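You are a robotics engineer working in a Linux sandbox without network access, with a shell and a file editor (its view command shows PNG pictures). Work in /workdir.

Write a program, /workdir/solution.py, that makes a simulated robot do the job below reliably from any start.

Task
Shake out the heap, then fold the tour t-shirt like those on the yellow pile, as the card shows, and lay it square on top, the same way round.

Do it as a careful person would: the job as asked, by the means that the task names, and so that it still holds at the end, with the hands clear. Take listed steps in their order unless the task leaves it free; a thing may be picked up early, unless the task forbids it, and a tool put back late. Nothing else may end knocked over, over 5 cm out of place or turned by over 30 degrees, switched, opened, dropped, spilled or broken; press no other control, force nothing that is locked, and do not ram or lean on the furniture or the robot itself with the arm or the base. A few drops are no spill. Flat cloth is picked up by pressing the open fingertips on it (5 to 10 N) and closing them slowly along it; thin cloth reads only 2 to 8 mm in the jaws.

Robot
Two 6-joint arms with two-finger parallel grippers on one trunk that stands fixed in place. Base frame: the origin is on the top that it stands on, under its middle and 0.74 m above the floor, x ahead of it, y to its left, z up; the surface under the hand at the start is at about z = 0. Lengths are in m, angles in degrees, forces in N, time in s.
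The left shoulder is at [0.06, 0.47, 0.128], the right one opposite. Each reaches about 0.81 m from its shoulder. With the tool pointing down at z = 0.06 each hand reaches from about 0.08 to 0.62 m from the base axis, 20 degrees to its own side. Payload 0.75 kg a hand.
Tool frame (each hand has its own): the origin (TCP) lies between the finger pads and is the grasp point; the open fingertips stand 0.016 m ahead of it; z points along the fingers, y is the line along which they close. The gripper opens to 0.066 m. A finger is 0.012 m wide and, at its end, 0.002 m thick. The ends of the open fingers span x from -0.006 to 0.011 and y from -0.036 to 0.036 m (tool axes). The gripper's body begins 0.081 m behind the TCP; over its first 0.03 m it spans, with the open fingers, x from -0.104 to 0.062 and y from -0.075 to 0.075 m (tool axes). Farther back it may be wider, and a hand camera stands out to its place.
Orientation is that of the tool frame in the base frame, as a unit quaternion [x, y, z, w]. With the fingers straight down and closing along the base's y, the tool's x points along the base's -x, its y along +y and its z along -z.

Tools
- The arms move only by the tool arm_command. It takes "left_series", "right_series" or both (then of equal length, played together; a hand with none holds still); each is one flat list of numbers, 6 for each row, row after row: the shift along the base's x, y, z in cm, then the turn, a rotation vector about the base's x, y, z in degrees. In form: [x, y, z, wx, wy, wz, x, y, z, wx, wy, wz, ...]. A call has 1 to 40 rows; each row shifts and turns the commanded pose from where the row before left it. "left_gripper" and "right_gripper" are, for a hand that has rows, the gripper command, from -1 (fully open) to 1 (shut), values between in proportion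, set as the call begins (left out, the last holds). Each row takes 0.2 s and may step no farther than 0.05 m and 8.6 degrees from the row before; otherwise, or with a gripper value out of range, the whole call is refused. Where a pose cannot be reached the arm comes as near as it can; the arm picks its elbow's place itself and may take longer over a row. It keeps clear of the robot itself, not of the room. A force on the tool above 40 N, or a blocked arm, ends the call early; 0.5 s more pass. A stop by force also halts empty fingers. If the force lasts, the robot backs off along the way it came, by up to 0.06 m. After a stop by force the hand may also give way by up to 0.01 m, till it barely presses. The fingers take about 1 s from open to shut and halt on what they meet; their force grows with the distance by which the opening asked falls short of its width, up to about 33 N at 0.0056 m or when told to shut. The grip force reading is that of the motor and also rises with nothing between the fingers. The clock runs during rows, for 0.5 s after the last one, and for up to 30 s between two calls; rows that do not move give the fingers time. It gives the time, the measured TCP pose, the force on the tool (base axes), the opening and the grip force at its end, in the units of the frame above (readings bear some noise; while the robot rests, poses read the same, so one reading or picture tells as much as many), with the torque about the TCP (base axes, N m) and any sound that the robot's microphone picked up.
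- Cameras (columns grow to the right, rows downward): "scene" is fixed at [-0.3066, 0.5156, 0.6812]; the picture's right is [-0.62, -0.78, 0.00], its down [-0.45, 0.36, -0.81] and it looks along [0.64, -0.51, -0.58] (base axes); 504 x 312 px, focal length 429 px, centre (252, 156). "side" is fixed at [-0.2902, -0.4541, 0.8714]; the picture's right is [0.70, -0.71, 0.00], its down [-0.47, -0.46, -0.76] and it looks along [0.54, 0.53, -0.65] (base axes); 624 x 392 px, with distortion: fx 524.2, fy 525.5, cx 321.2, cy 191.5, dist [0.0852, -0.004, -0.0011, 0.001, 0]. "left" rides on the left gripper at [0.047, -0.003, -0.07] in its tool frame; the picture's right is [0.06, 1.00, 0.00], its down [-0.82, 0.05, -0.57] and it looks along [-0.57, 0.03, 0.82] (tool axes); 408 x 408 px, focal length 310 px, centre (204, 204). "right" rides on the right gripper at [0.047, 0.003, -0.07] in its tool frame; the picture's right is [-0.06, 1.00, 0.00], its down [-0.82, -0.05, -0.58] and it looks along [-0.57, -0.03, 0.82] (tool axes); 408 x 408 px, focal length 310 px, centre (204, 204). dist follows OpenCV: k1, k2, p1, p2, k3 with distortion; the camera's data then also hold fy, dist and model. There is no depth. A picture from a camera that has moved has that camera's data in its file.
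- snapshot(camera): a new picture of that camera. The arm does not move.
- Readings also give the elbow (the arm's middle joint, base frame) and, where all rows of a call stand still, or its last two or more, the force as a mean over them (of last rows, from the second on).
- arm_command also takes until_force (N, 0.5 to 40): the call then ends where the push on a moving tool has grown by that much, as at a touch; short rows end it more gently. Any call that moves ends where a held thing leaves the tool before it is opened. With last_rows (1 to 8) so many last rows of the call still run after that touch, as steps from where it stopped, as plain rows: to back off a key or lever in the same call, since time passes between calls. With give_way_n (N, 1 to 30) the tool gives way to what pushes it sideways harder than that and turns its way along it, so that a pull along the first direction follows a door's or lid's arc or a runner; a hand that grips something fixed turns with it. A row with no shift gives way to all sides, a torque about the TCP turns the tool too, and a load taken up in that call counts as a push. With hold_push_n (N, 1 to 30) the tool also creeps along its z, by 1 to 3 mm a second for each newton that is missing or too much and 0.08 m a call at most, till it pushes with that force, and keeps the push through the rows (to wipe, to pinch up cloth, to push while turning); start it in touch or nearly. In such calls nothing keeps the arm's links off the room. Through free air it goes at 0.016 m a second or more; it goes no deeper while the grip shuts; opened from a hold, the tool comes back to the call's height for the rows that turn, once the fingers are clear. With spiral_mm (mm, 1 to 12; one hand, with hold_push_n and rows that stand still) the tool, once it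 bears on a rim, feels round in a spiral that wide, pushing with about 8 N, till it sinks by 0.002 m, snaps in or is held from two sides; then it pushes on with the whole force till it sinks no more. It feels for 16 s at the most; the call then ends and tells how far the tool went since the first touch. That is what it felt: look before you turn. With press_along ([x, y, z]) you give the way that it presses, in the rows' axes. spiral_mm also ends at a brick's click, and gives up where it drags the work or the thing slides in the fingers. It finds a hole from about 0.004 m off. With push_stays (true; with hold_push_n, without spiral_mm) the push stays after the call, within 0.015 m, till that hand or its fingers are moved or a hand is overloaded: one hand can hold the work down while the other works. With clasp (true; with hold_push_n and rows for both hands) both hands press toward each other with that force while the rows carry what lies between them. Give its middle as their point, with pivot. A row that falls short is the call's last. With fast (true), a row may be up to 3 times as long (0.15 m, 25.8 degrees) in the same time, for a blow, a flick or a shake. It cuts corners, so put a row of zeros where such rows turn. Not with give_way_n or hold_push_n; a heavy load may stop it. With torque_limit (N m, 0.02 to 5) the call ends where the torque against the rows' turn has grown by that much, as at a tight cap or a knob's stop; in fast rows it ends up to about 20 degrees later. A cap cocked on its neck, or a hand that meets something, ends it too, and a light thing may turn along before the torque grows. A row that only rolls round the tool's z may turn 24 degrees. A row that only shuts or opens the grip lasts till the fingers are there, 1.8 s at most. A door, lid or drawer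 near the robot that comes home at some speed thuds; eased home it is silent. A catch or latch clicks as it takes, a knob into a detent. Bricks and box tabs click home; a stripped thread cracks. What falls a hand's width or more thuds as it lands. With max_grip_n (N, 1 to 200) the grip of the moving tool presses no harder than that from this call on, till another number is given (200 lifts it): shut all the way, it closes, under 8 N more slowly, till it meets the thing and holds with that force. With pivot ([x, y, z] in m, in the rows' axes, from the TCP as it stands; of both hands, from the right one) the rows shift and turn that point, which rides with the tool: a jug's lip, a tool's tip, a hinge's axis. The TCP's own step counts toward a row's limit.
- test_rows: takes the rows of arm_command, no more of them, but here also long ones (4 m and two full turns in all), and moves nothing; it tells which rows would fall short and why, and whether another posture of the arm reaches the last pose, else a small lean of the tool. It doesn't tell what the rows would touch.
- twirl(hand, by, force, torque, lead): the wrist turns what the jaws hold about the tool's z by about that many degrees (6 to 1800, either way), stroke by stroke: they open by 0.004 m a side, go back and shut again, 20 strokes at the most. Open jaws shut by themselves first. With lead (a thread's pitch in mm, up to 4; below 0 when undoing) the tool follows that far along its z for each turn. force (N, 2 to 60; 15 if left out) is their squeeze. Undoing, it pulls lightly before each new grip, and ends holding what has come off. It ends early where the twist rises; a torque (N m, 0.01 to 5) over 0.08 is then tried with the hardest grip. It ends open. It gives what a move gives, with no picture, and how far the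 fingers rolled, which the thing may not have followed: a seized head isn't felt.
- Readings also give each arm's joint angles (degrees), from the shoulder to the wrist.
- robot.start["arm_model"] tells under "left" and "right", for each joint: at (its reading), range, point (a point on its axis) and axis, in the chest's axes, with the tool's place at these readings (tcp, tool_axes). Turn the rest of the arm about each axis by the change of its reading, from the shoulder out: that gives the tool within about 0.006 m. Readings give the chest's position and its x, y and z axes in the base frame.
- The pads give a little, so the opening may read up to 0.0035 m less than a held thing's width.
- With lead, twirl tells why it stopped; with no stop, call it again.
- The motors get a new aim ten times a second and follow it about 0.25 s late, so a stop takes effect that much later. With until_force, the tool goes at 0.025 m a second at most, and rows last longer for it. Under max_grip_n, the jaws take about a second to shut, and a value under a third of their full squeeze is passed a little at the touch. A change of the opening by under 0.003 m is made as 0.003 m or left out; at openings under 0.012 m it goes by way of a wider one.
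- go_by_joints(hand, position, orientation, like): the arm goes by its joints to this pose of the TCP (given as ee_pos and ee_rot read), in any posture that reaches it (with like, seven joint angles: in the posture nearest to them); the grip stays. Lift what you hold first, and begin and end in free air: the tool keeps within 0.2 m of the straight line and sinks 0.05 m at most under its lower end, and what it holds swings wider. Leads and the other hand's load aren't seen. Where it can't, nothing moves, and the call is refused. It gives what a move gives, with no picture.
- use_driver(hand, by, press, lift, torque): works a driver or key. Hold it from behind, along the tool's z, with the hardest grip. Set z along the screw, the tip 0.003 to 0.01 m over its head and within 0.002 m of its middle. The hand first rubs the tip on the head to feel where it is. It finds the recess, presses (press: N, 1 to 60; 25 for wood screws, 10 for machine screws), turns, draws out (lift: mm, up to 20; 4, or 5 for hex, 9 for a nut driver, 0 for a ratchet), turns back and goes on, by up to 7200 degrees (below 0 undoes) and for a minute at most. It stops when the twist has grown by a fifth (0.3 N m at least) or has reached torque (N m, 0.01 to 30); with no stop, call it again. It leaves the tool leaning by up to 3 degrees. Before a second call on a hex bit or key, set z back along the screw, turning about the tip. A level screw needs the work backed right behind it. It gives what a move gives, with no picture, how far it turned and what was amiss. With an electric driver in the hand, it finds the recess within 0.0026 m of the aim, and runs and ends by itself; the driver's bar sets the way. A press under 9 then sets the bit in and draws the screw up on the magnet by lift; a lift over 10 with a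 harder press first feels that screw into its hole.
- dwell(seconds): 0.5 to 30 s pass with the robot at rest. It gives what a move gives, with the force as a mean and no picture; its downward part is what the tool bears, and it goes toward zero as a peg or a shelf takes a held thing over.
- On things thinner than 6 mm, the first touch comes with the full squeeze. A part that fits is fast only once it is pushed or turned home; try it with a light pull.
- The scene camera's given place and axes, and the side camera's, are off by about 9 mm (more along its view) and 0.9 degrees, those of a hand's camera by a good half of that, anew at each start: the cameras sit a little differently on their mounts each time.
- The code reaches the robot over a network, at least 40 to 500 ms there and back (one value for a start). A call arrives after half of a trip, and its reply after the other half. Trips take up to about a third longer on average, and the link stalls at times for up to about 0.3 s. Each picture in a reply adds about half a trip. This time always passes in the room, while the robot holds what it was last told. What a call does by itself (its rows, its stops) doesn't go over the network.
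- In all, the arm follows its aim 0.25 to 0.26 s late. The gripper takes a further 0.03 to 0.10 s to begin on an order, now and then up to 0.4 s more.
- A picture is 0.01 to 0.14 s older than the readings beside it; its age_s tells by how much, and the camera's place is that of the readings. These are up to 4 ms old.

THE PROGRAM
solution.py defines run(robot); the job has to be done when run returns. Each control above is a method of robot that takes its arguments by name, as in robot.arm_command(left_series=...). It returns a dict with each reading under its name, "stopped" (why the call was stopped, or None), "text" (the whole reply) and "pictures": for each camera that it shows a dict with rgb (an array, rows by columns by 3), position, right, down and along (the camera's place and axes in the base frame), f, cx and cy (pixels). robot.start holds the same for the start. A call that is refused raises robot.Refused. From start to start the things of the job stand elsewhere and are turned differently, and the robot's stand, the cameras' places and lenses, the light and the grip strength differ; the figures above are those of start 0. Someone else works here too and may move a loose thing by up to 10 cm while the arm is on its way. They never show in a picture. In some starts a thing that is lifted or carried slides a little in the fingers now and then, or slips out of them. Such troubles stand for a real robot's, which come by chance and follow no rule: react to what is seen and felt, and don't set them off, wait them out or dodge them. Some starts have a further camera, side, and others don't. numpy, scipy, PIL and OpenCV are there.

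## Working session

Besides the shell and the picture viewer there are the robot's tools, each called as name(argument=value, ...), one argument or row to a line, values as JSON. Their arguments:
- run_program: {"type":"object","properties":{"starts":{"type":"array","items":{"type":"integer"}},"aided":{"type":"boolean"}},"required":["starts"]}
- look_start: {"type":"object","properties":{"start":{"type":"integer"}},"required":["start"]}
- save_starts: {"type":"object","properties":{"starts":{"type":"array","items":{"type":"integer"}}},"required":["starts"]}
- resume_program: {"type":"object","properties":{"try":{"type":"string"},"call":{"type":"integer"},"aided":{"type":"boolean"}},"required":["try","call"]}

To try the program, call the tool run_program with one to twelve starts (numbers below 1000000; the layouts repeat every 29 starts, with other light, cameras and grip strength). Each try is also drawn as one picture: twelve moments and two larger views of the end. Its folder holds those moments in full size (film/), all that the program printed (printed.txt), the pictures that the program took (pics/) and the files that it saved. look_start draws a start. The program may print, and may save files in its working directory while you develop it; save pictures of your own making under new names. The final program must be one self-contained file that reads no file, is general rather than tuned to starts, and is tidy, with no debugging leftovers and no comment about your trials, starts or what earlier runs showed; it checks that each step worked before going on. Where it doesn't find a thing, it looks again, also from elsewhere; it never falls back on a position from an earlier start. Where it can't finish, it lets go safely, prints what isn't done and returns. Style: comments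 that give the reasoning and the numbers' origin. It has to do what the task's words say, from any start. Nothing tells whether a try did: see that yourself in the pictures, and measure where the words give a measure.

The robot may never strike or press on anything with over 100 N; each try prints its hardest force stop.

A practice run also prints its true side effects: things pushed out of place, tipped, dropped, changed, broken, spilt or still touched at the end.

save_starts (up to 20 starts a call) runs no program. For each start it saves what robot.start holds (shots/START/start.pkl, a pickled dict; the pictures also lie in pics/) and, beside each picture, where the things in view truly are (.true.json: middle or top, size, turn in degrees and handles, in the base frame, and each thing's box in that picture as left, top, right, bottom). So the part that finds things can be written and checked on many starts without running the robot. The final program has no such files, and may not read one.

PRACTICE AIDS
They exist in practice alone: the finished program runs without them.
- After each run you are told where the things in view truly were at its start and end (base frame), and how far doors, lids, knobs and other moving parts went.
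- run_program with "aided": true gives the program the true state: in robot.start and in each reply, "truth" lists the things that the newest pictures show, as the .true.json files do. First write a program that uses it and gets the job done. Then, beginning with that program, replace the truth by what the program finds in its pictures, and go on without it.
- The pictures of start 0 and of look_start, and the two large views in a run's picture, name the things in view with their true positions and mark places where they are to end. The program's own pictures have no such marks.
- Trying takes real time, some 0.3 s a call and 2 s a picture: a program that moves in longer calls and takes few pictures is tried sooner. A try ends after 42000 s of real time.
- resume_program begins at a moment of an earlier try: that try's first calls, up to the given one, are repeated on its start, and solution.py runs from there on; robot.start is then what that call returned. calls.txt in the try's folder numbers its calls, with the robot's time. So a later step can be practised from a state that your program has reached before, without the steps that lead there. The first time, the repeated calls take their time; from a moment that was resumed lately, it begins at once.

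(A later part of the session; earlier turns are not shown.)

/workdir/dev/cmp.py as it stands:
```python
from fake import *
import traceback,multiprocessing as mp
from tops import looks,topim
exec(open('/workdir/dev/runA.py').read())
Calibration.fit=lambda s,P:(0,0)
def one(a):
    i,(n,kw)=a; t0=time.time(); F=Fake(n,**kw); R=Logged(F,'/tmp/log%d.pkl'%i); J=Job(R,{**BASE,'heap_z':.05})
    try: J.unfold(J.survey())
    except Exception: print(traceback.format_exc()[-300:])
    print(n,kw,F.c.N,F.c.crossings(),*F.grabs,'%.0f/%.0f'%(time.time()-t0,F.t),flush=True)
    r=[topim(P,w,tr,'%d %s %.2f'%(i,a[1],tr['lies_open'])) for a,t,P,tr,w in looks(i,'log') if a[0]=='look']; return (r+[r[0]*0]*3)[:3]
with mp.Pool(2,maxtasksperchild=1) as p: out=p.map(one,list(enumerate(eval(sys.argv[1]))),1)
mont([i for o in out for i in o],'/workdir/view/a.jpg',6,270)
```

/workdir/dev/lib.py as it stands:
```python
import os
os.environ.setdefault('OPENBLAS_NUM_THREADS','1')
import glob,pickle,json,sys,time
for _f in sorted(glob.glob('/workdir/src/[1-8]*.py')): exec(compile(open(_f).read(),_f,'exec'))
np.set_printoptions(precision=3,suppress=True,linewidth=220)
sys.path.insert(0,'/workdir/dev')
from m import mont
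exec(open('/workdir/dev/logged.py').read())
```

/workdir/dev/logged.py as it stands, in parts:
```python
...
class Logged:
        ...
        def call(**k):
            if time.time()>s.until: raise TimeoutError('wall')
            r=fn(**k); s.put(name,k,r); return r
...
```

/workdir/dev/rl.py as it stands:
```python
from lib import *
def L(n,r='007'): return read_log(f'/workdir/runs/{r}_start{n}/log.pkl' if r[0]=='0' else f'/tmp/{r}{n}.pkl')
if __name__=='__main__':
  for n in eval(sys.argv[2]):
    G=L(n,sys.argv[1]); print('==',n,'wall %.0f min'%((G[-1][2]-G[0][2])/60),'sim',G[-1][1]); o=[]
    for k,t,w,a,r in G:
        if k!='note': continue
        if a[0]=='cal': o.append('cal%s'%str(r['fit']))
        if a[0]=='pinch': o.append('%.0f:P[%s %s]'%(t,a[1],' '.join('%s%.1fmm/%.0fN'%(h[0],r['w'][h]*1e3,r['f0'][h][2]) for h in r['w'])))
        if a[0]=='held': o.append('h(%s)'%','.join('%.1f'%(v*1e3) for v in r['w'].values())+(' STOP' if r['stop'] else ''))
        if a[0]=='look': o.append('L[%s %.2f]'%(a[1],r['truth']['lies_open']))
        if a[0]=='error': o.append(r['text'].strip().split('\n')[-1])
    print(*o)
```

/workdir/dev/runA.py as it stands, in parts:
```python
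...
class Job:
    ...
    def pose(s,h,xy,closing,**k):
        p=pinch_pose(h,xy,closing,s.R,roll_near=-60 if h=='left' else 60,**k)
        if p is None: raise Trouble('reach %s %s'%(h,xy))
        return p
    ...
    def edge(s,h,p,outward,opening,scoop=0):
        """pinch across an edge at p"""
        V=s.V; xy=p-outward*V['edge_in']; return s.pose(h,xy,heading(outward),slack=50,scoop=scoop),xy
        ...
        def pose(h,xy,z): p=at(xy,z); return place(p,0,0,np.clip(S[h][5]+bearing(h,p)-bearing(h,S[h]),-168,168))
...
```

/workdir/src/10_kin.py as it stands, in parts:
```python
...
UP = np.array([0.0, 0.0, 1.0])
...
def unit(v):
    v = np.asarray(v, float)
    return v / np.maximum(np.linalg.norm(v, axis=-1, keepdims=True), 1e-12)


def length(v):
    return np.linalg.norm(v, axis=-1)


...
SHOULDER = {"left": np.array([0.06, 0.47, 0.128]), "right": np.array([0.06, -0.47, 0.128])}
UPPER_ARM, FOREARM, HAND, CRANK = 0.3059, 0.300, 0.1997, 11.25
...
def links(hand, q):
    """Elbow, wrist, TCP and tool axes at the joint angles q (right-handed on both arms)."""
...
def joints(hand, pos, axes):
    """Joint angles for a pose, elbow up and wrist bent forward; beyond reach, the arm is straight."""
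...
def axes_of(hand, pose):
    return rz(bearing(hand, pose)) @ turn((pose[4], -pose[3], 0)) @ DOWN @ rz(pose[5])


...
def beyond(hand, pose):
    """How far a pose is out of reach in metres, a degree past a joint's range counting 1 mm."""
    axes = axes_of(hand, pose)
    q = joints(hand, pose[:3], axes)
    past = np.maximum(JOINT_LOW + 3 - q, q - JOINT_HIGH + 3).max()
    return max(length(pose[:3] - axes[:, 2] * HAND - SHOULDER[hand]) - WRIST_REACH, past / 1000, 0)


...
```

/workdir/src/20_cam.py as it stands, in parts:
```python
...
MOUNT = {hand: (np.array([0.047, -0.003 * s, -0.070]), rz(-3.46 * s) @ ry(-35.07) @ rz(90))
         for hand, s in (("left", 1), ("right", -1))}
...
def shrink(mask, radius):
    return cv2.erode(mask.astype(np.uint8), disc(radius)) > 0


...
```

```bash
cd /workdir/dev
cat > cov.py <<'E'
from rl import *
G=[e for e in L(0) if e[0]=='snapshot' and e[3]['camera']=='left']
red=np.median([e[4]['pictures']['left']['rgb'][...,0] for e in G[:6]],axis=0); free=shrink(red>75,8); free[:135]=True; free[:4]=0;free[-4:]=0;free[:,:4]=0;free[:,-4:]=0
cv2.imwrite('../view/b.png',free*255)
P=np.stack(np.meshgrid(np.arange(-.07,.64,.015),np.arange(-.12,.53,.015)),-1).reshape(-1,2); P=P[(length(P)>.06)&(length(P-[.06,.47])>.11)&~((P[:,0]>.53)&(P[:,1]<.15))&~((P[:,0]<.05)&(P[:,1]<.12))&~((P[:,0]>.55)&(P[:,1]>.4))]; P=np.c_[P,P[:,0]*0]
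def caps(h,pose):
    A=axes_of(h,pose); e,w=links(h,joints(h,pose[:3],A))[:2]; p=pose[:3]
    return [(SHOULDER[h]*[1,1,0],SHOULDER[h],.07),(SHOULDER[h],e,.045),(e,w,.04),(w,p-A[:,2]*.1,.045),(p+A@[0,-.06,-.09],p+A@[0,.06,-.09],.03),(p+A@[.05,0,-.07],p+A@[-.09,0,-.1],.03),(p-A[:,2]*.06,p,.04)]
def vis(h,pose,obs):
    A=axes_of(h,pose); c=pose[:3]+A@MOUNT[h][0]; q=(P-c)@(A@MOUNT[h][1]); px=(q[:,:2]/np.maximum(q[:,2:],.01)*310+204).astype(int); ok=(px>=0).all(1)&(px<408).all(1); ok[ok]=free[px[ok,1],px[ok,0]]
    d=unit(P-c)
    for a,b,r in obs:
        for t in np.linspace(0,1,6):
            m=a+(b-a)*t-c; s=d@m; ok&=(m@m-s*s>r*r)|(s<0)|(s>length(P-c))
    return ok*(1-.35*length((P-c)[:,:2])/c[2])*(1-.25*(length(P-c)-.5))
post=[(np.zeros(3),UP*.7,.025)]
def score(x,mode):
    l,r=x[:6],x[6:]; cl,cr=caps('left',l),caps('right',r); pen=0
    for h,p in(('left',l),('right',r))[:mode]:
        A=axes_of(h,p); pen+=beyond(h,p)*30+max(0,length(p[:3]-A[:,2]*HAND-SHOULDER[h])-.57)*30+max(0,abs(p[5])-165)*.05+max(0,25-joints(h,p[:3],A)[4])*.05+max(0,.17-length(p[:2]))*9+max(0,abs(p[4])-25)*.02
    if mode==1: 
        w=(P[:,0]>.03)&(P[:,1]<.47)&(P[:,0]<.5)&(P[:,1]>-.05); return vis('left',l,post+cl[:3])[w].mean()-pen
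    pen+=max(0,.27-length(l[:3]-r[:3]))*9
    return np.maximum(vis('left',l,post+cr+cl[:3]),vis('right',r,post+cl+cr[:3])).mean()-pen
rng=np.random.default_rng(int(sys.argv[1])); S=np.array([.05,.05,.05,12,10,25]*2); ims=[]
for mode in(2,1):
  for k in range(3):
    x=np.r_[.33,.3,.5,35,0,rng.choice([-160,-90,0,90,160]),.25,-.05,.5,50,0,rng.choice([160,-160,90])]; s=score(x,mode)
    for i in range(2500):
        y=x+S*rng.normal(size=12)*(rng.random(12)<.3)*rng.choice([1,.3]); t=score(y,mode)
        if t>s: x,s=y,t
    l,r=x[:6],x[6:]; v=np.maximum(vis('left',l,post+caps('right',r)*(mode-1)+caps('left',l)[:3]),vis('right',r,post+caps('left',l))*(mode-1)); print(mode,'%.3f %.3f'%(s,(v>0).mean()),x.round(2),flush=True)
E
python3 cov.py 0 & python3 cov.py 1; wait
```

```text
2 0.830 0.993 [   0.25    0.29    0.51   29.75   24.87  141.33    0.2    -0.1     0.55   57.65  -12.66 -159.89]
2 0.837 0.992 [   0.3     0.32    0.49   27.87   17.3   150.71    0.26   -0.15    0.52   45.8   -20.08 -139.72]
2 0.838 0.999 [  0.29   0.28   0.5   32.72  17.61 157.73   0.16  -0.09   0.54  56.36  13.37 162.29]
2 0.847 0.999 [   0.37    0.31    0.5    38.05   -8.64 -161.78    0.18   -0.04    0.49   47.8    24.42  147.78]
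2 0.849 1.000 [  0.32   0.34   0.46  13.96  24.11 121.97   0.22  -0.04   0.5   55.08  14.4  149.87]
2 0.847 0.987 [   0.37    0.32    0.5    38.91   -8.4  -163.52    0.18   -0.01    0.43   43.8    18.96  141.05]
1 0.817 0.789 [   0.23    0.21    0.51   38.56  -16.56 -153.69    0.07   -0.      0.37   42.79    4.2   153.82]
1 0.797 0.763 [   0.23    0.25    0.49   26.6    16.64  127.64    0.16   -0.1     0.36   50.36  -13.64 -202.69]
1 0.738 0.742 [  0.24   0.32   0.38  -1.33  21.22  55.29   0.32  -0.04   0.47  22.44   5.38 -12.59]
1 0.745 0.814 [   0.25    0.37    0.44   11.04   23.36   79.23    0.08    0.14    0.46   74.27   32.23 -278.29]
1 0.751 0.801 [  0.32   0.42   0.45  11.48  19.56 100.85   0.24  -0.03   0.44  72.83  11.47 125.82]
1 0.789 0.745 [  0.28   0.24   0.47  23.9   14.01 131.02   0.22  -0.24   0.54  42.92 -56.09 101.22][ WARN:0@0.335] global loadsave.cpp:1063 imwrite_ Unsupported depth image for selected encoder is fallbacked to CV_8U.
[ WARN:0@0.353] global loadsave.cpp:1063 imwrite_ Unsupported depth image for selected encoder is fallbacked to CV_8U.
```

```bash
cd /workdir; ls -la . src dev runs | head -120
```

```text
.:
total 88
drwxr-xr-x  9 agent agent  4096 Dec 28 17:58 .
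drwxr-xr-x 22 root  root   4096 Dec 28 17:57 ..
drwxr-xr-x  2 agent agent  4096 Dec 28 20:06 dev
drwxr-xr-x  2 agent agent  4096 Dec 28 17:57 pics
drwxr-xr-x 29 agent agent  4096 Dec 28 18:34 runs
drwxr-xr-x 31 agent agent  4096 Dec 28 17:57 shots
-rw-r--r--  1 agent agent 44241 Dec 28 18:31 solution.py
drwxr-xr-x  2 agent agent  4096 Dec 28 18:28 src
drwxr-xr-x  3 agent agent  4096 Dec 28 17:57 start0
drwxr-xr-x  2 agent agent  4096 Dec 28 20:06 view

dev:
total 196
drwxr-xr-x 2 agent agent  4096 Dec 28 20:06 .
drwxr-xr-x 9 agent agent  4096 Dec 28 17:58 ..
-rw-r--r-- 1 agent agent  3573 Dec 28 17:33 ba0.py
-rw-r--r-- 1 agent agent  1732 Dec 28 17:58 ba1.py
-rw-r--r-- 1 agent agent   393 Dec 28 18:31 build.py
-rw-r--r-- 1 agent agent  3279 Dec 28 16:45 cal_run.py
-rw-r--r-- 1 agent agent  1985 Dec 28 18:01 card.py
-rw-r--r-- 1 agent agent 15778 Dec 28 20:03 cloth.py
-rw-r--r-- 1 agent agent   756 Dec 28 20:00 cmp.py
-rw-r--r-- 1 agent agent   981 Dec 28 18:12 col.py
-rw-r--r-- 1 agent agent  2501 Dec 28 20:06 cov.py
-rw-r--r-- 1 agent agent   562 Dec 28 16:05 crop.py
-rw-r--r-- 1 agent agent   641 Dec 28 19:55 dims.py
-rw-r--r-- 1 agent agent   315 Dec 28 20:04 dur.py
-rw-r--r-- 1 agent agent 12911 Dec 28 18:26 fake.py
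-rw-r--r-- 1 agent agent  1034 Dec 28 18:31 goA.py
-rw-r--r-- 1 agent agent   633 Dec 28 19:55 hang.py
-rw-r--r-- 1 agent agent  9470 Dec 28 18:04 jit.py
-rw-r--r-- 1 agent agent  1635 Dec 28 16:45 kin.py
-rw-r--r-- 1 agent agent  1552 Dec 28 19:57 lay.py
-rw-r--r-- 1 agent agent   347 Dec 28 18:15 lib.py
-rw-r--r-- 1 agent agent  1361 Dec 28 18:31 logged.py
-rw-r--r-- 1 agent agent   687 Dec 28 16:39 m.py
-rw-r--r-- 1 agent agent  1140 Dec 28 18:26 many.py
-rw-r--r-- 1 agent agent   997 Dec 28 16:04 mont.py
-rw-r--r-- 1 agent agent   494 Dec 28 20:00 pick.py
-rw-r--r-- 1 agent agent   749 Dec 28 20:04 q.py
-rw-r--r-- 1 agent agent   819 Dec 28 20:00 rl.py
-rw-r--r-- 1 agent agent 12814 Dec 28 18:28 runA.py
-rw-r--r-- 1 agent agent   617 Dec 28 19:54 sheet.py
-rw-r--r-- 1 agent agent   410 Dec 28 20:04 st.py
-rw-r--r-- 1 agent agent   837 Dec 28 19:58 surv.py
-rw-r--r-- 1 agent agent   671 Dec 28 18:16 sv.py
-rw-r--r-- 1 agent agent  1611 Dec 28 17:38 tips.py
-rw-r--r-- 1 agent agent  1193 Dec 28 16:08 top.py
-rw-r--r-- 1 agent agent  1270 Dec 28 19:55 tops.py
-rw-r--r-- 1 agent agent   847 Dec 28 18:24 tryA.py
-rw-r--r-- 1 agent agent   598 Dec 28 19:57 zoom.py

runs:
total 116
drwxr-xr-x 29 agent agent 4096 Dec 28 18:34 .
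drwxr-xr-x  9 agent agent 4096 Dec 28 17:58 ..
drwxr-xr-x  3 agent agent 4096 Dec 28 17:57 003_start22
drwxr-xr-x  2 agent agent 4096 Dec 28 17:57 004_start3
drwxr-xr-x  2 agent agent 4096 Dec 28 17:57 005_start3
drwxr-xr-x  2 agent agent 4096 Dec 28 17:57 006_start0
drwxr-xr-x  2 agent agent 4096 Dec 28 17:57 006_start1
drwxr-xr-x  2 agent agent 4096 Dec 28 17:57 006_start11
drwxr-xr-x  2 agent agent 4096 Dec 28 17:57 006_start12
drwxr-xr-x  2 agent agent 4096 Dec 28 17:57 006_start14
drwxr-xr-x  2 agent agent 4096 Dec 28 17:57 006_start18
drwxr-xr-x  2 agent agent 4096 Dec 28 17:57 006_start21
drwxr-xr-x  2 agent agent 4096 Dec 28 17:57 006_start23
drwxr-xr-x  2 agent agent 4096 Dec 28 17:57 006_start28
drwxr-xr-x  2 agent agent 4096 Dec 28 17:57 006_start5
drwxr-xr-x  2 agent agent 4096 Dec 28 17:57 006_start8
drwxr-xr-x  2 agent agent 4096 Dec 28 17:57 006_start9
drwxr-xr-x  4 agent agent 4096 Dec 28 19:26 007_start0
drwxr-xr-x  4 agent agent 4096 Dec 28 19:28 007_start1
drwxr-xr-x  4 agent agent 4096 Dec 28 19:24 007_start11
drwxr-xr-x  4 agent agent 4096 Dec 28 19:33 007_start18
drwxr-xr-x  4 agent agent 4096 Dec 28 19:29 007_start2
drwxr-xr-x  4 agent agent 4096 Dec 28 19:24 007_start21
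drwxr-xr-x  4 agent agent 4096 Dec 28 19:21 007_start28
drwxr-xr-x  4 agent agent 4096 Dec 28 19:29 007_start3
drwxr-xr-x  4 agent agent 4096 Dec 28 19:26 007_start4
drwxr-xr-x  4 agent agent 4096 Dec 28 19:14 007_start5
drwxr-xr-x  4 agent agent 4096 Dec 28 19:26 007_start6
drwxr-xr-x  4 agent agent 4096 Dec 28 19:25 007_start8

src:
total 48
drwxr-xr-x 2 agent agent  4096 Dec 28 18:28 .
drwxr-xr-x 9 agent agent  4096 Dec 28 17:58 ..
-rw-r--r-- 1 agent agent  5021 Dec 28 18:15 10_kin.py
-rw-r--r-- 1 agent agent 12569 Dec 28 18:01 20_cam.py
-rw-r--r-- 1 agent agent  6541 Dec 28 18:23 30_arms.py
-rw-r--r-- 1 agent agent  4833 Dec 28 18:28 40_see.py
```

```bash
cd /workdir; cat src/10_kin.py src/20_cam.py
```

```text
import cv2
import numpy as np
from scipy.optimize import least_squares, minimize
from scipy.spatial import cKDTree
from scipy.spatial.transform import Rotation

HANDS = ("left", "right")
OTHER = {"left": "right", "right": "left"}
UP = np.array([0.0, 0.0, 1.0])


class Trouble(Exception):
    """A step did not have the effect that it should have had."""


# ---------------------------------------------------------------- geometry

def rx(deg):
    c, s = np.cos(np.radians(deg)), np.sin(np.radians(deg))
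    return np.array([[1, 0, 0], [0, c, -s], [0, s, c]])


def ry(deg):
    c, s = np.cos(np.radians(deg)), np.sin(np.radians(deg))
    return np.array([[c, 0, s], [0, 1, 0], [-s, 0, c]])


def rz(deg):
    c, s = np.cos(np.radians(deg)), np.sin(np.radians(deg))
    return np.array([[c, -s, 0], [s, c, 0], [0, 0, 1]])


def turn(vector):
    """Rotation matrix of a rotation vector in degrees."""
    return cv2.Rodrigues(np.radians(np.asarray(vector, float)))[0]


def turn_vector(matrix):
    return Rotation.from_matrix(matrix).as_rotvec(degrees=True)


def unit(v):
    v = np.asarray(v, float)
    return v / np.maximum(np.linalg.norm(v, axis=-1, keepdims=True), 1e-12)


def length(v):
    return np.linalg.norm(v, axis=-1)


def heading(v):
    return np.degrees(np.arctan2(v[1], v[0]))


def toward(deg):
    return rz(deg)[:, 0]


def wrap(deg):
    return (deg + 180) % 360 - 180


def at(xy, z):
    return np.array([xy[0], xy[1], z], float)


# -------------------------------------------------------------- kinematics
# Link lengths, the upper arm's crank angle and the joint ranges are those of
# robot.start["arm_model"], less its third joint, which is locked.

SHOULDER = {"left": np.array([0.06, 0.47, 0.128]), "right": np.array([0.06, -0.47, 0.128])}
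UPPER_ARM, FOREARM, HAND, CRANK = 0.3059, 0.300, 0.1997, 11.25
JOINT_LOW = np.array([-175.0, -104, 2, -175, -105, -175])
JOINT_HIGH = np.array([175.0, 70, 178, 175, 126, 175])
FLANGE = np.array([[0.0, 0, 1], [0, 1, 0], [-1, 0, 0]])
TIP = 0.016          # the fingertips stand this far ahead of the TCP
FULL_OPENING = 0.066


def links(hand, q):
    """Elbow, wrist, TCP and tool axes at the joint angles q (right-handed on both arms)."""
    fore = rz(q[0]) @ ry(q[1] + q[2] - 90)
    elbow = SHOULDER[hand] + rz(q[0]) @ ry(q[1] + CRANK)[:, 2] * UPPER_ARM
    wrist = elbow + fore[:, 0] * FOREARM
    axes = fore @ rx(q[3]) @ ry(q[4]) @ rx(q[5]) @ FLANGE
    return elbow, wrist, wrist + axes[:, 2] * HAND, axes


def joints(hand, pos, axes):
    """Joint angles for a pose, elbow up and wrist bent forward; beyond reach, the arm is straight."""
    w = pos - axes[:, 2] * HAND - SHOULDER[hand]
    d = np.clip(length(w), 0.05, UPPER_ARM + FOREARM - 1e-6)
    raised = np.arccos((UPPER_ARM**2 + d * d - FOREARM**2) / (2 * UPPER_ARM * d))
    shoulder = np.degrees(np.arctan2(length(w[:2]), w[2]) - raised) - CRANK
    elbow = np.degrees(np.arccos((d * d - UPPER_ARM**2 - FOREARM**2) / (2 * UPPER_ARM * FOREARM))) + CRANK
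    m = (rz(heading(w)) @ ry(shoulder + elbow - 90)).T @ axes @ FLANGE.T
    wrist = [np.arctan2(m[1, 0], -m[2, 0]), np.arccos(np.clip(m[0, 0], -1, 1)), np.arctan2(m[0, 1], m[0, 2])]
    return np.array([heading(w), shoulder, elbow, *np.degrees(wrist)])


# A pose is [x, y, z, out, side, roll]: the TCP, how far the fingers lean from straight down
# (away from the shoulder, and to the left of that) and their roll; at roll 0 they close across
# the arm's own upright plane. Straight lines between such poses never wind the wrist up.

DOWN = ry(90) @ FLANGE
WRIST_REACH = UPPER_ARM + FOREARM - 0.009     # a quite straight elbow follows badly


def place(point, out=0.0, side=0.0, roll=0.0):
    return np.r_[point, out, side, roll].astype(float)


def bearing(hand, point):
    return heading(np.asarray(point)[:2] - SHOULDER[hand][:2])


def axes_of(hand, pose):
    return rz(bearing(hand, pose)) @ turn((pose[4], -pose[3], 0)) @ DOWN @ rz(pose[5])


def pose_of(hand, pos, axes):
    local = rz(-bearing(hand, pos)) @ axes
    lean = unit(np.cross(-UP, local[:, 2])) * np.degrees(np.arccos(np.clip(-local[2, 2], -1, 1)))
    return place(pos, -lean[1], lean[0], heading((DOWN.T @ turn(-lean) @ local)[:, 0]))


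def beyond(hand, pose):
    """How far a pose is out of reach in metres, a degree past a joint's range counting 1 mm."""
    axes = axes_of(hand, pose)
    q = joints(hand, pose[:3], axes)
    past = np.maximum(JOINT_LOW + 3 - q, q - JOINT_HIGH + 3).max()
    return max(length(pose[:3] - axes[:, 2] * HAND - SHOULDER[hand]) - WRIST_REACH, past / 1000, 0)


def eased(hand, pose):
    """The pose, leaning as much farther out as its place calls for, or else drawn in."""
    pose = np.array(pose, float)
    outward = pose[:3] - SHOULDER[hand]
    straight = np.degrees(np.arctan2(length(outward[:2]), -outward[2]))
    while beyond(hand, pose) > 0 and pose[3] < straight - 15:    # short of the wrist's singularity
        pose[3] += 1
    pose[:2] -= unit(outward[:2]) * beyond(hand, pose)
    return pose
# ----------------------------------------------------------------- cameras

# The hand cameras' nominal place and axes (right, down, along) in the tool frame.
MOUNT = {hand: (np.array([0.047, -0.003 * s, -0.070]), rz(-3.46 * s) @ ry(-35.07) @ rz(90))
         for hand, s in (("left", 1), ("right", -1))}

# Maps of the table top: rows run toward -x, columns toward -y, over all that the hands reach.
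CELL = 0.002
MAP_CORNER = np.array([0.76, 0.70])
MAP_SHAPE = (440, 640)


def map_xy(cells):
    """Table coordinates of map cells given as (column, row)."""
    return MAP_CORNER - CELL * np.asarray(cells, float)[..., ::-1]


def map_cell(xy):
    return ((MAP_CORNER - np.asarray(xy, float)[..., :2]) / CELL)[..., ::-1]


class Picture:
    """A picture without lens distortion, with the pose of its camera as given and as corrected."""

    def __init__(self, name, data, opening=FULL_OPENING):
        self.name, self.opening = name, opening
        # Pixel centres lie at whole numbers here, so the given centre moves by half a pixel.
        self.lens = np.array([[data["f"], 0, data["cx"] - 0.5],
                              [0, data.get("fy", data["f"]), data["cy"] - 0.5], [0, 0, 1]])
        self.rgb = np.ascontiguousarray(data["rgb"], dtype=np.uint8)
        if data.get("dist") is not None:
            self.rgb = cv2.undistort(self.rgb, self.lens, np.asarray(data["dist"], float))
        u, _, vt = np.linalg.svd(np.column_stack([data["right"], data["down"], data["along"]]))
        self.given = np.asarray(data["position"], float), u @ vt
        self.pos, self.axes = self.given

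    def project(self, points):
        p = (np.asarray(points) - self.pos) @ self.axes @ self.lens.T
        return p[..., :2] / np.maximum(p[..., 2:], 1e-4)

    def rays(self, pixels):
        p = (np.asarray(pixels, float) - self.lens[:2, 2]) / np.diag(self.lens)[:2]
        return p @ self.axes[:, :2].T + self.axes[:, 2]

    def on_plane(self, pixels, point=(0, 0, 0), normal=UP):
        d = self.rays(pixels)
        return self.pos + d * ((point - self.pos) @ normal / (d @ normal))[..., None]

    def onto(self, image, origin, column_step, row_step, shape):
        """The image as it falls on a plane in the room; nothing from behind the camera."""
        h = self.lens @ self.axes.T @ np.column_stack([column_step, row_step, origin - self.pos])
        out = cv2.warpPerspective(image, h, shape[::-1], flags=cv2.INTER_LINEAR | cv2.WARP_INVERSE_MAP)
        out[h[2, 0] * np.arange(shape[1]) + h[2, 1] * np.arange(shape[0])[:, None] + h[2, 2] < 0.02] = 0
        return out

    def on_map(self, image, z=0.0):
        return self.onto(image, at(MAP_CORNER, z), (0, -CELL, 0), (-CELL, 0, 0), MAP_SHAPE)


def blur(image, sigma):
    return cv2.GaussianBlur(np.asarray(image, np.float32), (0, 0), sigma)


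def disc(radius):
    return cv2.getStructuringElement(cv2.MORPH_ELLIPSE, (2 * radius + 1, 2 * radius + 1))


def grow(mask, radius):
    return cv2.dilate(mask.astype(np.uint8), disc(radius)) > 0


def shrink(mask, radius):
    return cv2.erode(mask.astype(np.uint8), disc(radius)) > 0


def grain(picture):
    """The wood's grain as a map of even contrast, and where bare wood is seen."""
    top = picture.on_map(picture.rgb).astype(np.float32) + 1
    soft = blur(top, 1)
    saturation = 1 - soft[..., 2] / soft[..., 0]
    # Robot, card and floor are grey; of the rest, the wood is the least saturated large part.
    wood = (saturation > 0.25) & (soft[..., 0] > 50)
    if wood.any():
        wood &= abs(saturation - np.percentile(saturation[wood], 35)) < 0.1
    wood = shrink(wood, 3).astype(np.float32)
    shade = np.log(top[..., 1] + top[..., 2] + top[..., 0]) * wood
    band = (blur(shade, 0.9) / (blur(wood, 0.9) + 1e-3) - blur(shade, 4) / (blur(wood, 4) + 1e-3)) * wood
    return band / np.sqrt(cv2.blur(band * band, (27, 27)) + 1e-5), wood


def grain_matches(first, second, search, most=40, half=24):
    """Table points in two grain maps that show the same patch of wood, search cells apart at most."""
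    shared = cv2.blur(first[1] * second[1], (2 * half, 2 * half))
    edge = half + search
    spots = np.argwhere(shared[edge:-edge:half, edge:-edge:half] > 0.75) * half + edge
    found = []
    for r, c in spots[np.linspace(0, len(spots) - 1, min(most, len(spots))).astype(int)]:
        score = cv2.matchTemplate(second[0][r - edge:r + edge, c - edge:c + edge],
                                  first[0][r - half:r + half, c - half:c + half], cv2.TM_CCOEFF_NORMED)
        i, j = np.unravel_index(score.argmax(), score.shape)
        if score[i, j] > 0.5 and 0 < min(i, j) and max(i, j) < 2 * search:
            peak = [0.5 * (s[0] - s[2]) / (s[0] - 2 * s[1] + s[2] - 1e-9)
                    for s in (score[i, j - 1:j + 2], score[i - 1:i + 2, j])]
            found.append([at(map_xy((c, r)), 0), at(map_xy(np.array([c + j, r + i]) - search + peak), 0)])
    return np.array(found).reshape(-1, 2, 3)


def table_point_slopes(picture, pixels):
    """Table points under pixels, and their change with the camera's shift (m) and turn (degrees)."""
    points = picture.on_plane(pixels)
    arm = points - picture.pos
    moved = np.concatenate([np.broadcast_to(np.eye(3), (len(arm), 3, 3)),
                            np.radians(np.cross(np.eye(3), arm[:, None]))], axis=1)
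    slopes = moved[..., :2] - moved[..., 2:] * (arm[:, None, :2] / arm[:, None, 2:])
    return points[:, :2], slopes.transpose(0, 2, 1)


def fingertip_pixels(pictures):
    """For each open finger, the innermost column and the topmost row of its dark outline."""
    red = np.median([p.rgb[..., 0] for p in pictures], axis=0).astype(np.float32)
    # Open fingers come in from both sides at mid height and leave the middle free.
    level = (np.median(red[100:180, 140:270]) + np.median(red[190:230, np.r_[15:45, 363:393]])) / 2
    parts = cv2.connectedComponents((cv2.resize(red, None, fx=4, fy=4) < level).astype(np.uint8))[1]
    found = []
    for sign, column in ((1, 30), (-1, 378)):
        v, u = (np.array(np.nonzero(parts == parts[4 * 205, 4 * column])) + 0.5) / 4 - 0.5
        found += [sign * np.sort(sign * u)[-20:].mean(), np.sort(v)[:20].mean()]
    return np.array(found)


class Calibration:
    """What is off in the arms' readings and the cameras' mounts, found from the wood's grain.

    All cameras see the same table top, so all their maps of it have to agree. The
    unknowns of an arm are its joints' zeros, a shift of the whole arm and its
    camera's mount; those of a fixed camera are its shift and turn. Their spreads (degrees
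    and metres) follow the tolerances in the robot's description.
    """
    ARM_SPREAD = np.r_[0.4, 0.25, 0.25, 2.5, 1.5, 1.5, [0.0015] * 3, [0.005] * 3, [0.4] * 3]
    FIXED_SPREAD = np.r_[[0.007] * 3, [0.7] * 3]
    PLAY = np.r_[[0.0005] * 3, [0.1] * 3]     # what is left over in any one hand picture

    def __init__(self, names):
        self.errors = {n: np.zeros(len(self.ARM_SPREAD) if n in HANDS else 6) for n in names}

    def true_tool(self, hand, pos, axes, e=None):
        """Where the tool truly is when it reads pos and axes."""
        e = self.errors[hand] if e is None else e
        q = joints(hand, pos, axes)
        true_pos, true_axes = links(hand, q + e[:6])[2:]
        return pos + true_pos - links(hand, q)[2] + e[6:9], true_axes

    def reading_for(self, hand, pos, axes):
        """What the tool has to read in order to be truly at pos and axes."""
        read_pos, read_axes = pos, axes
        for _ in range(2):
            got_pos, got_axes = self.true_tool(hand, read_pos, read_axes)
            read_pos, read_axes = read_pos + pos - got_pos, axes @ got_axes.T @ read_axes
        return read_pos, read_axes

    def mount(self, hand, e=None):
        e = self.errors[hand] if e is None else e
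        return MOUNT[hand][0] + e[9:12], turn(e[12:]) @ MOUNT[hand][1]

    def camera(self, picture, e=None):
        e = self.errors[picture.name] if e is None else e
        pos, axes = picture.given
        if picture.name not in HANDS:
            return pos + e[:3], turn(e[3:]) @ axes
        tool = axes @ MOUNT[picture.name][1].T
        pos, tool = self.true_tool(picture.name, pos - tool @ MOUNT[picture.name][0], tool, e)
        offset, axes = self.mount(picture.name, e)
        return pos + tool @ offset, tool @ axes

    def correct(self, picture):
        picture.pos, picture.axes = self.camera(picture)
        return picture

    def tip_pixels(self, picture, e):
        """What fingertip_pixels should give: the two corners of each finger's 12 mm wide end."""
        offset, axes = self.mount(picture.name, e)
        corners = np.array([[x, y * FULL_OPENING / 2, TIP] for y in (-1, 1) for x in (-0.004, 0.008)])
        p = (corners - offset) @ axes @ picture.lens.T
        return p[[0, 1, 2, 3], [0, 1, 0, 1]] / p[:, 2]

    def fit(self, pictures):
        """Adjust all unknowns to the pictures; returns the number of matches and their median miss."""
        tips = {h: fingertip_pixels([p for p in pictures if p.name == h]) for h in HANDS}
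        play = np.zeros((len(pictures), 6))
        # 6 degrees seen from 0.4 m are 21 cells; once roughly fitted, a short search is safer.
        for search in (22, 6):
            maps = [grain(p) for p in pictures]
            pairs = []
            for i, first in enumerate(pictures):
                for j, second in enumerate(pictures[:i]):
                    m = grain_matches(maps[i], maps[j], search)
                    if len(m) > 2:
                        pairs.append((i, first.project(m[:, 0]), j, second.project(m[:, 1])))
            if not pairs:
                return 0, np.inf
            for tolerance in np.geomspace(search * CELL / 2, 0.001, 5):
                misses = self.improve(pictures, pairs, tips, play, tolerance)
        return len(misses), float(np.median(misses))

    def improve(self, pictures, pairs, tips, play, tolerance):
        """One Gauss-Newton step, in which matches that miss by more than the tolerance count little."""
        names, n = list(self.errors), 6 * len(pictures)
        ends = n + np.cumsum([len(self.errors[k]) for k in names])
        part = {k: slice(end - len(self.errors[k]), end) for k, end in zip(names, ends)}
        spread = np.concatenate([self.PLAY * (1 if p.name in HANDS else 0.01) for p in pictures]
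                                + [self.ARM_SPREAD if k in HANDS else self.FIXED_SPREAD for k in names])
        chain = np.eye(n, len(spread)) * spread    # camera poses by unknowns, in units of their spread
        for i, p in enumerate(pictures):
            pos, axes = self.camera(p)
            moved = [self.camera(p, self.errors[p.name] + d) for d in np.diag(0.1 * spread[part[p.name]])]
            chain[6 * i:6 * i + 6, part[p.name]] = 10 * np.hstack(
                [[m[0] - pos for m in moved], turn_vector([m[1] @ axes.T for m in moved])]).T
        normal, pull, misses = np.zeros((n, n)), np.zeros(n), []
        for i, first, j, second in pairs:
            (a, da), (b, db) = table_point_slopes(pictures[i], first), table_point_slopes(pictures[j], second)
            misses += list(length(a - b))
            weight = 1 / np.hypot(tolerance, length(a - b))
            slopes = (np.concatenate([da, -db], axis=2) * weight[:, None, None]).reshape(-1, 12)
            index = np.r_[6 * i:6 * i + 6, 6 * j:6 * j + 6]
            normal[np.ix_(index, index)] += slopes.T @ slopes
            pull[index] += slopes.T @ ((a - b) * weight[:, None]).ravel()
        state = np.concatenate([play.ravel()] + [self.errors[k] for k in names]) / spread
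        normal, pull = chain.T @ normal @ chain + np.eye(len(state)), chain.T @ pull + state
        for hand in HANDS:
            p, e = next(p for p in pictures if p.name == hand), self.errors[hand]
            now = self.tip_pixels(p, e)
            slopes = 10 * np.array([self.tip_pixels(p, e + d) - now for d in np.diag(0.1 * self.ARM_SPREAD)]).T
            if abs(now - tips[hand]).max() < 60:    # farther off than any mount: not the fingers
                normal[part[hand], part[hand]] += slopes.T @ slopes / 4
                pull[part[hand]] += slopes.T @ (now - tips[hand]) / 4
        state = (state - np.linalg.solve(normal, pull)) * spread
        play[:] = state[:n].reshape(-1, 6)
        self.errors = {k: state[part[k]] for k in names}
        for p, rest in zip(pictures, play):
            pos, axes = self.camera(p)
            p.pos, p.axes = pos + rest[:3], turn(rest[3:]) @ axes
        return misses
```

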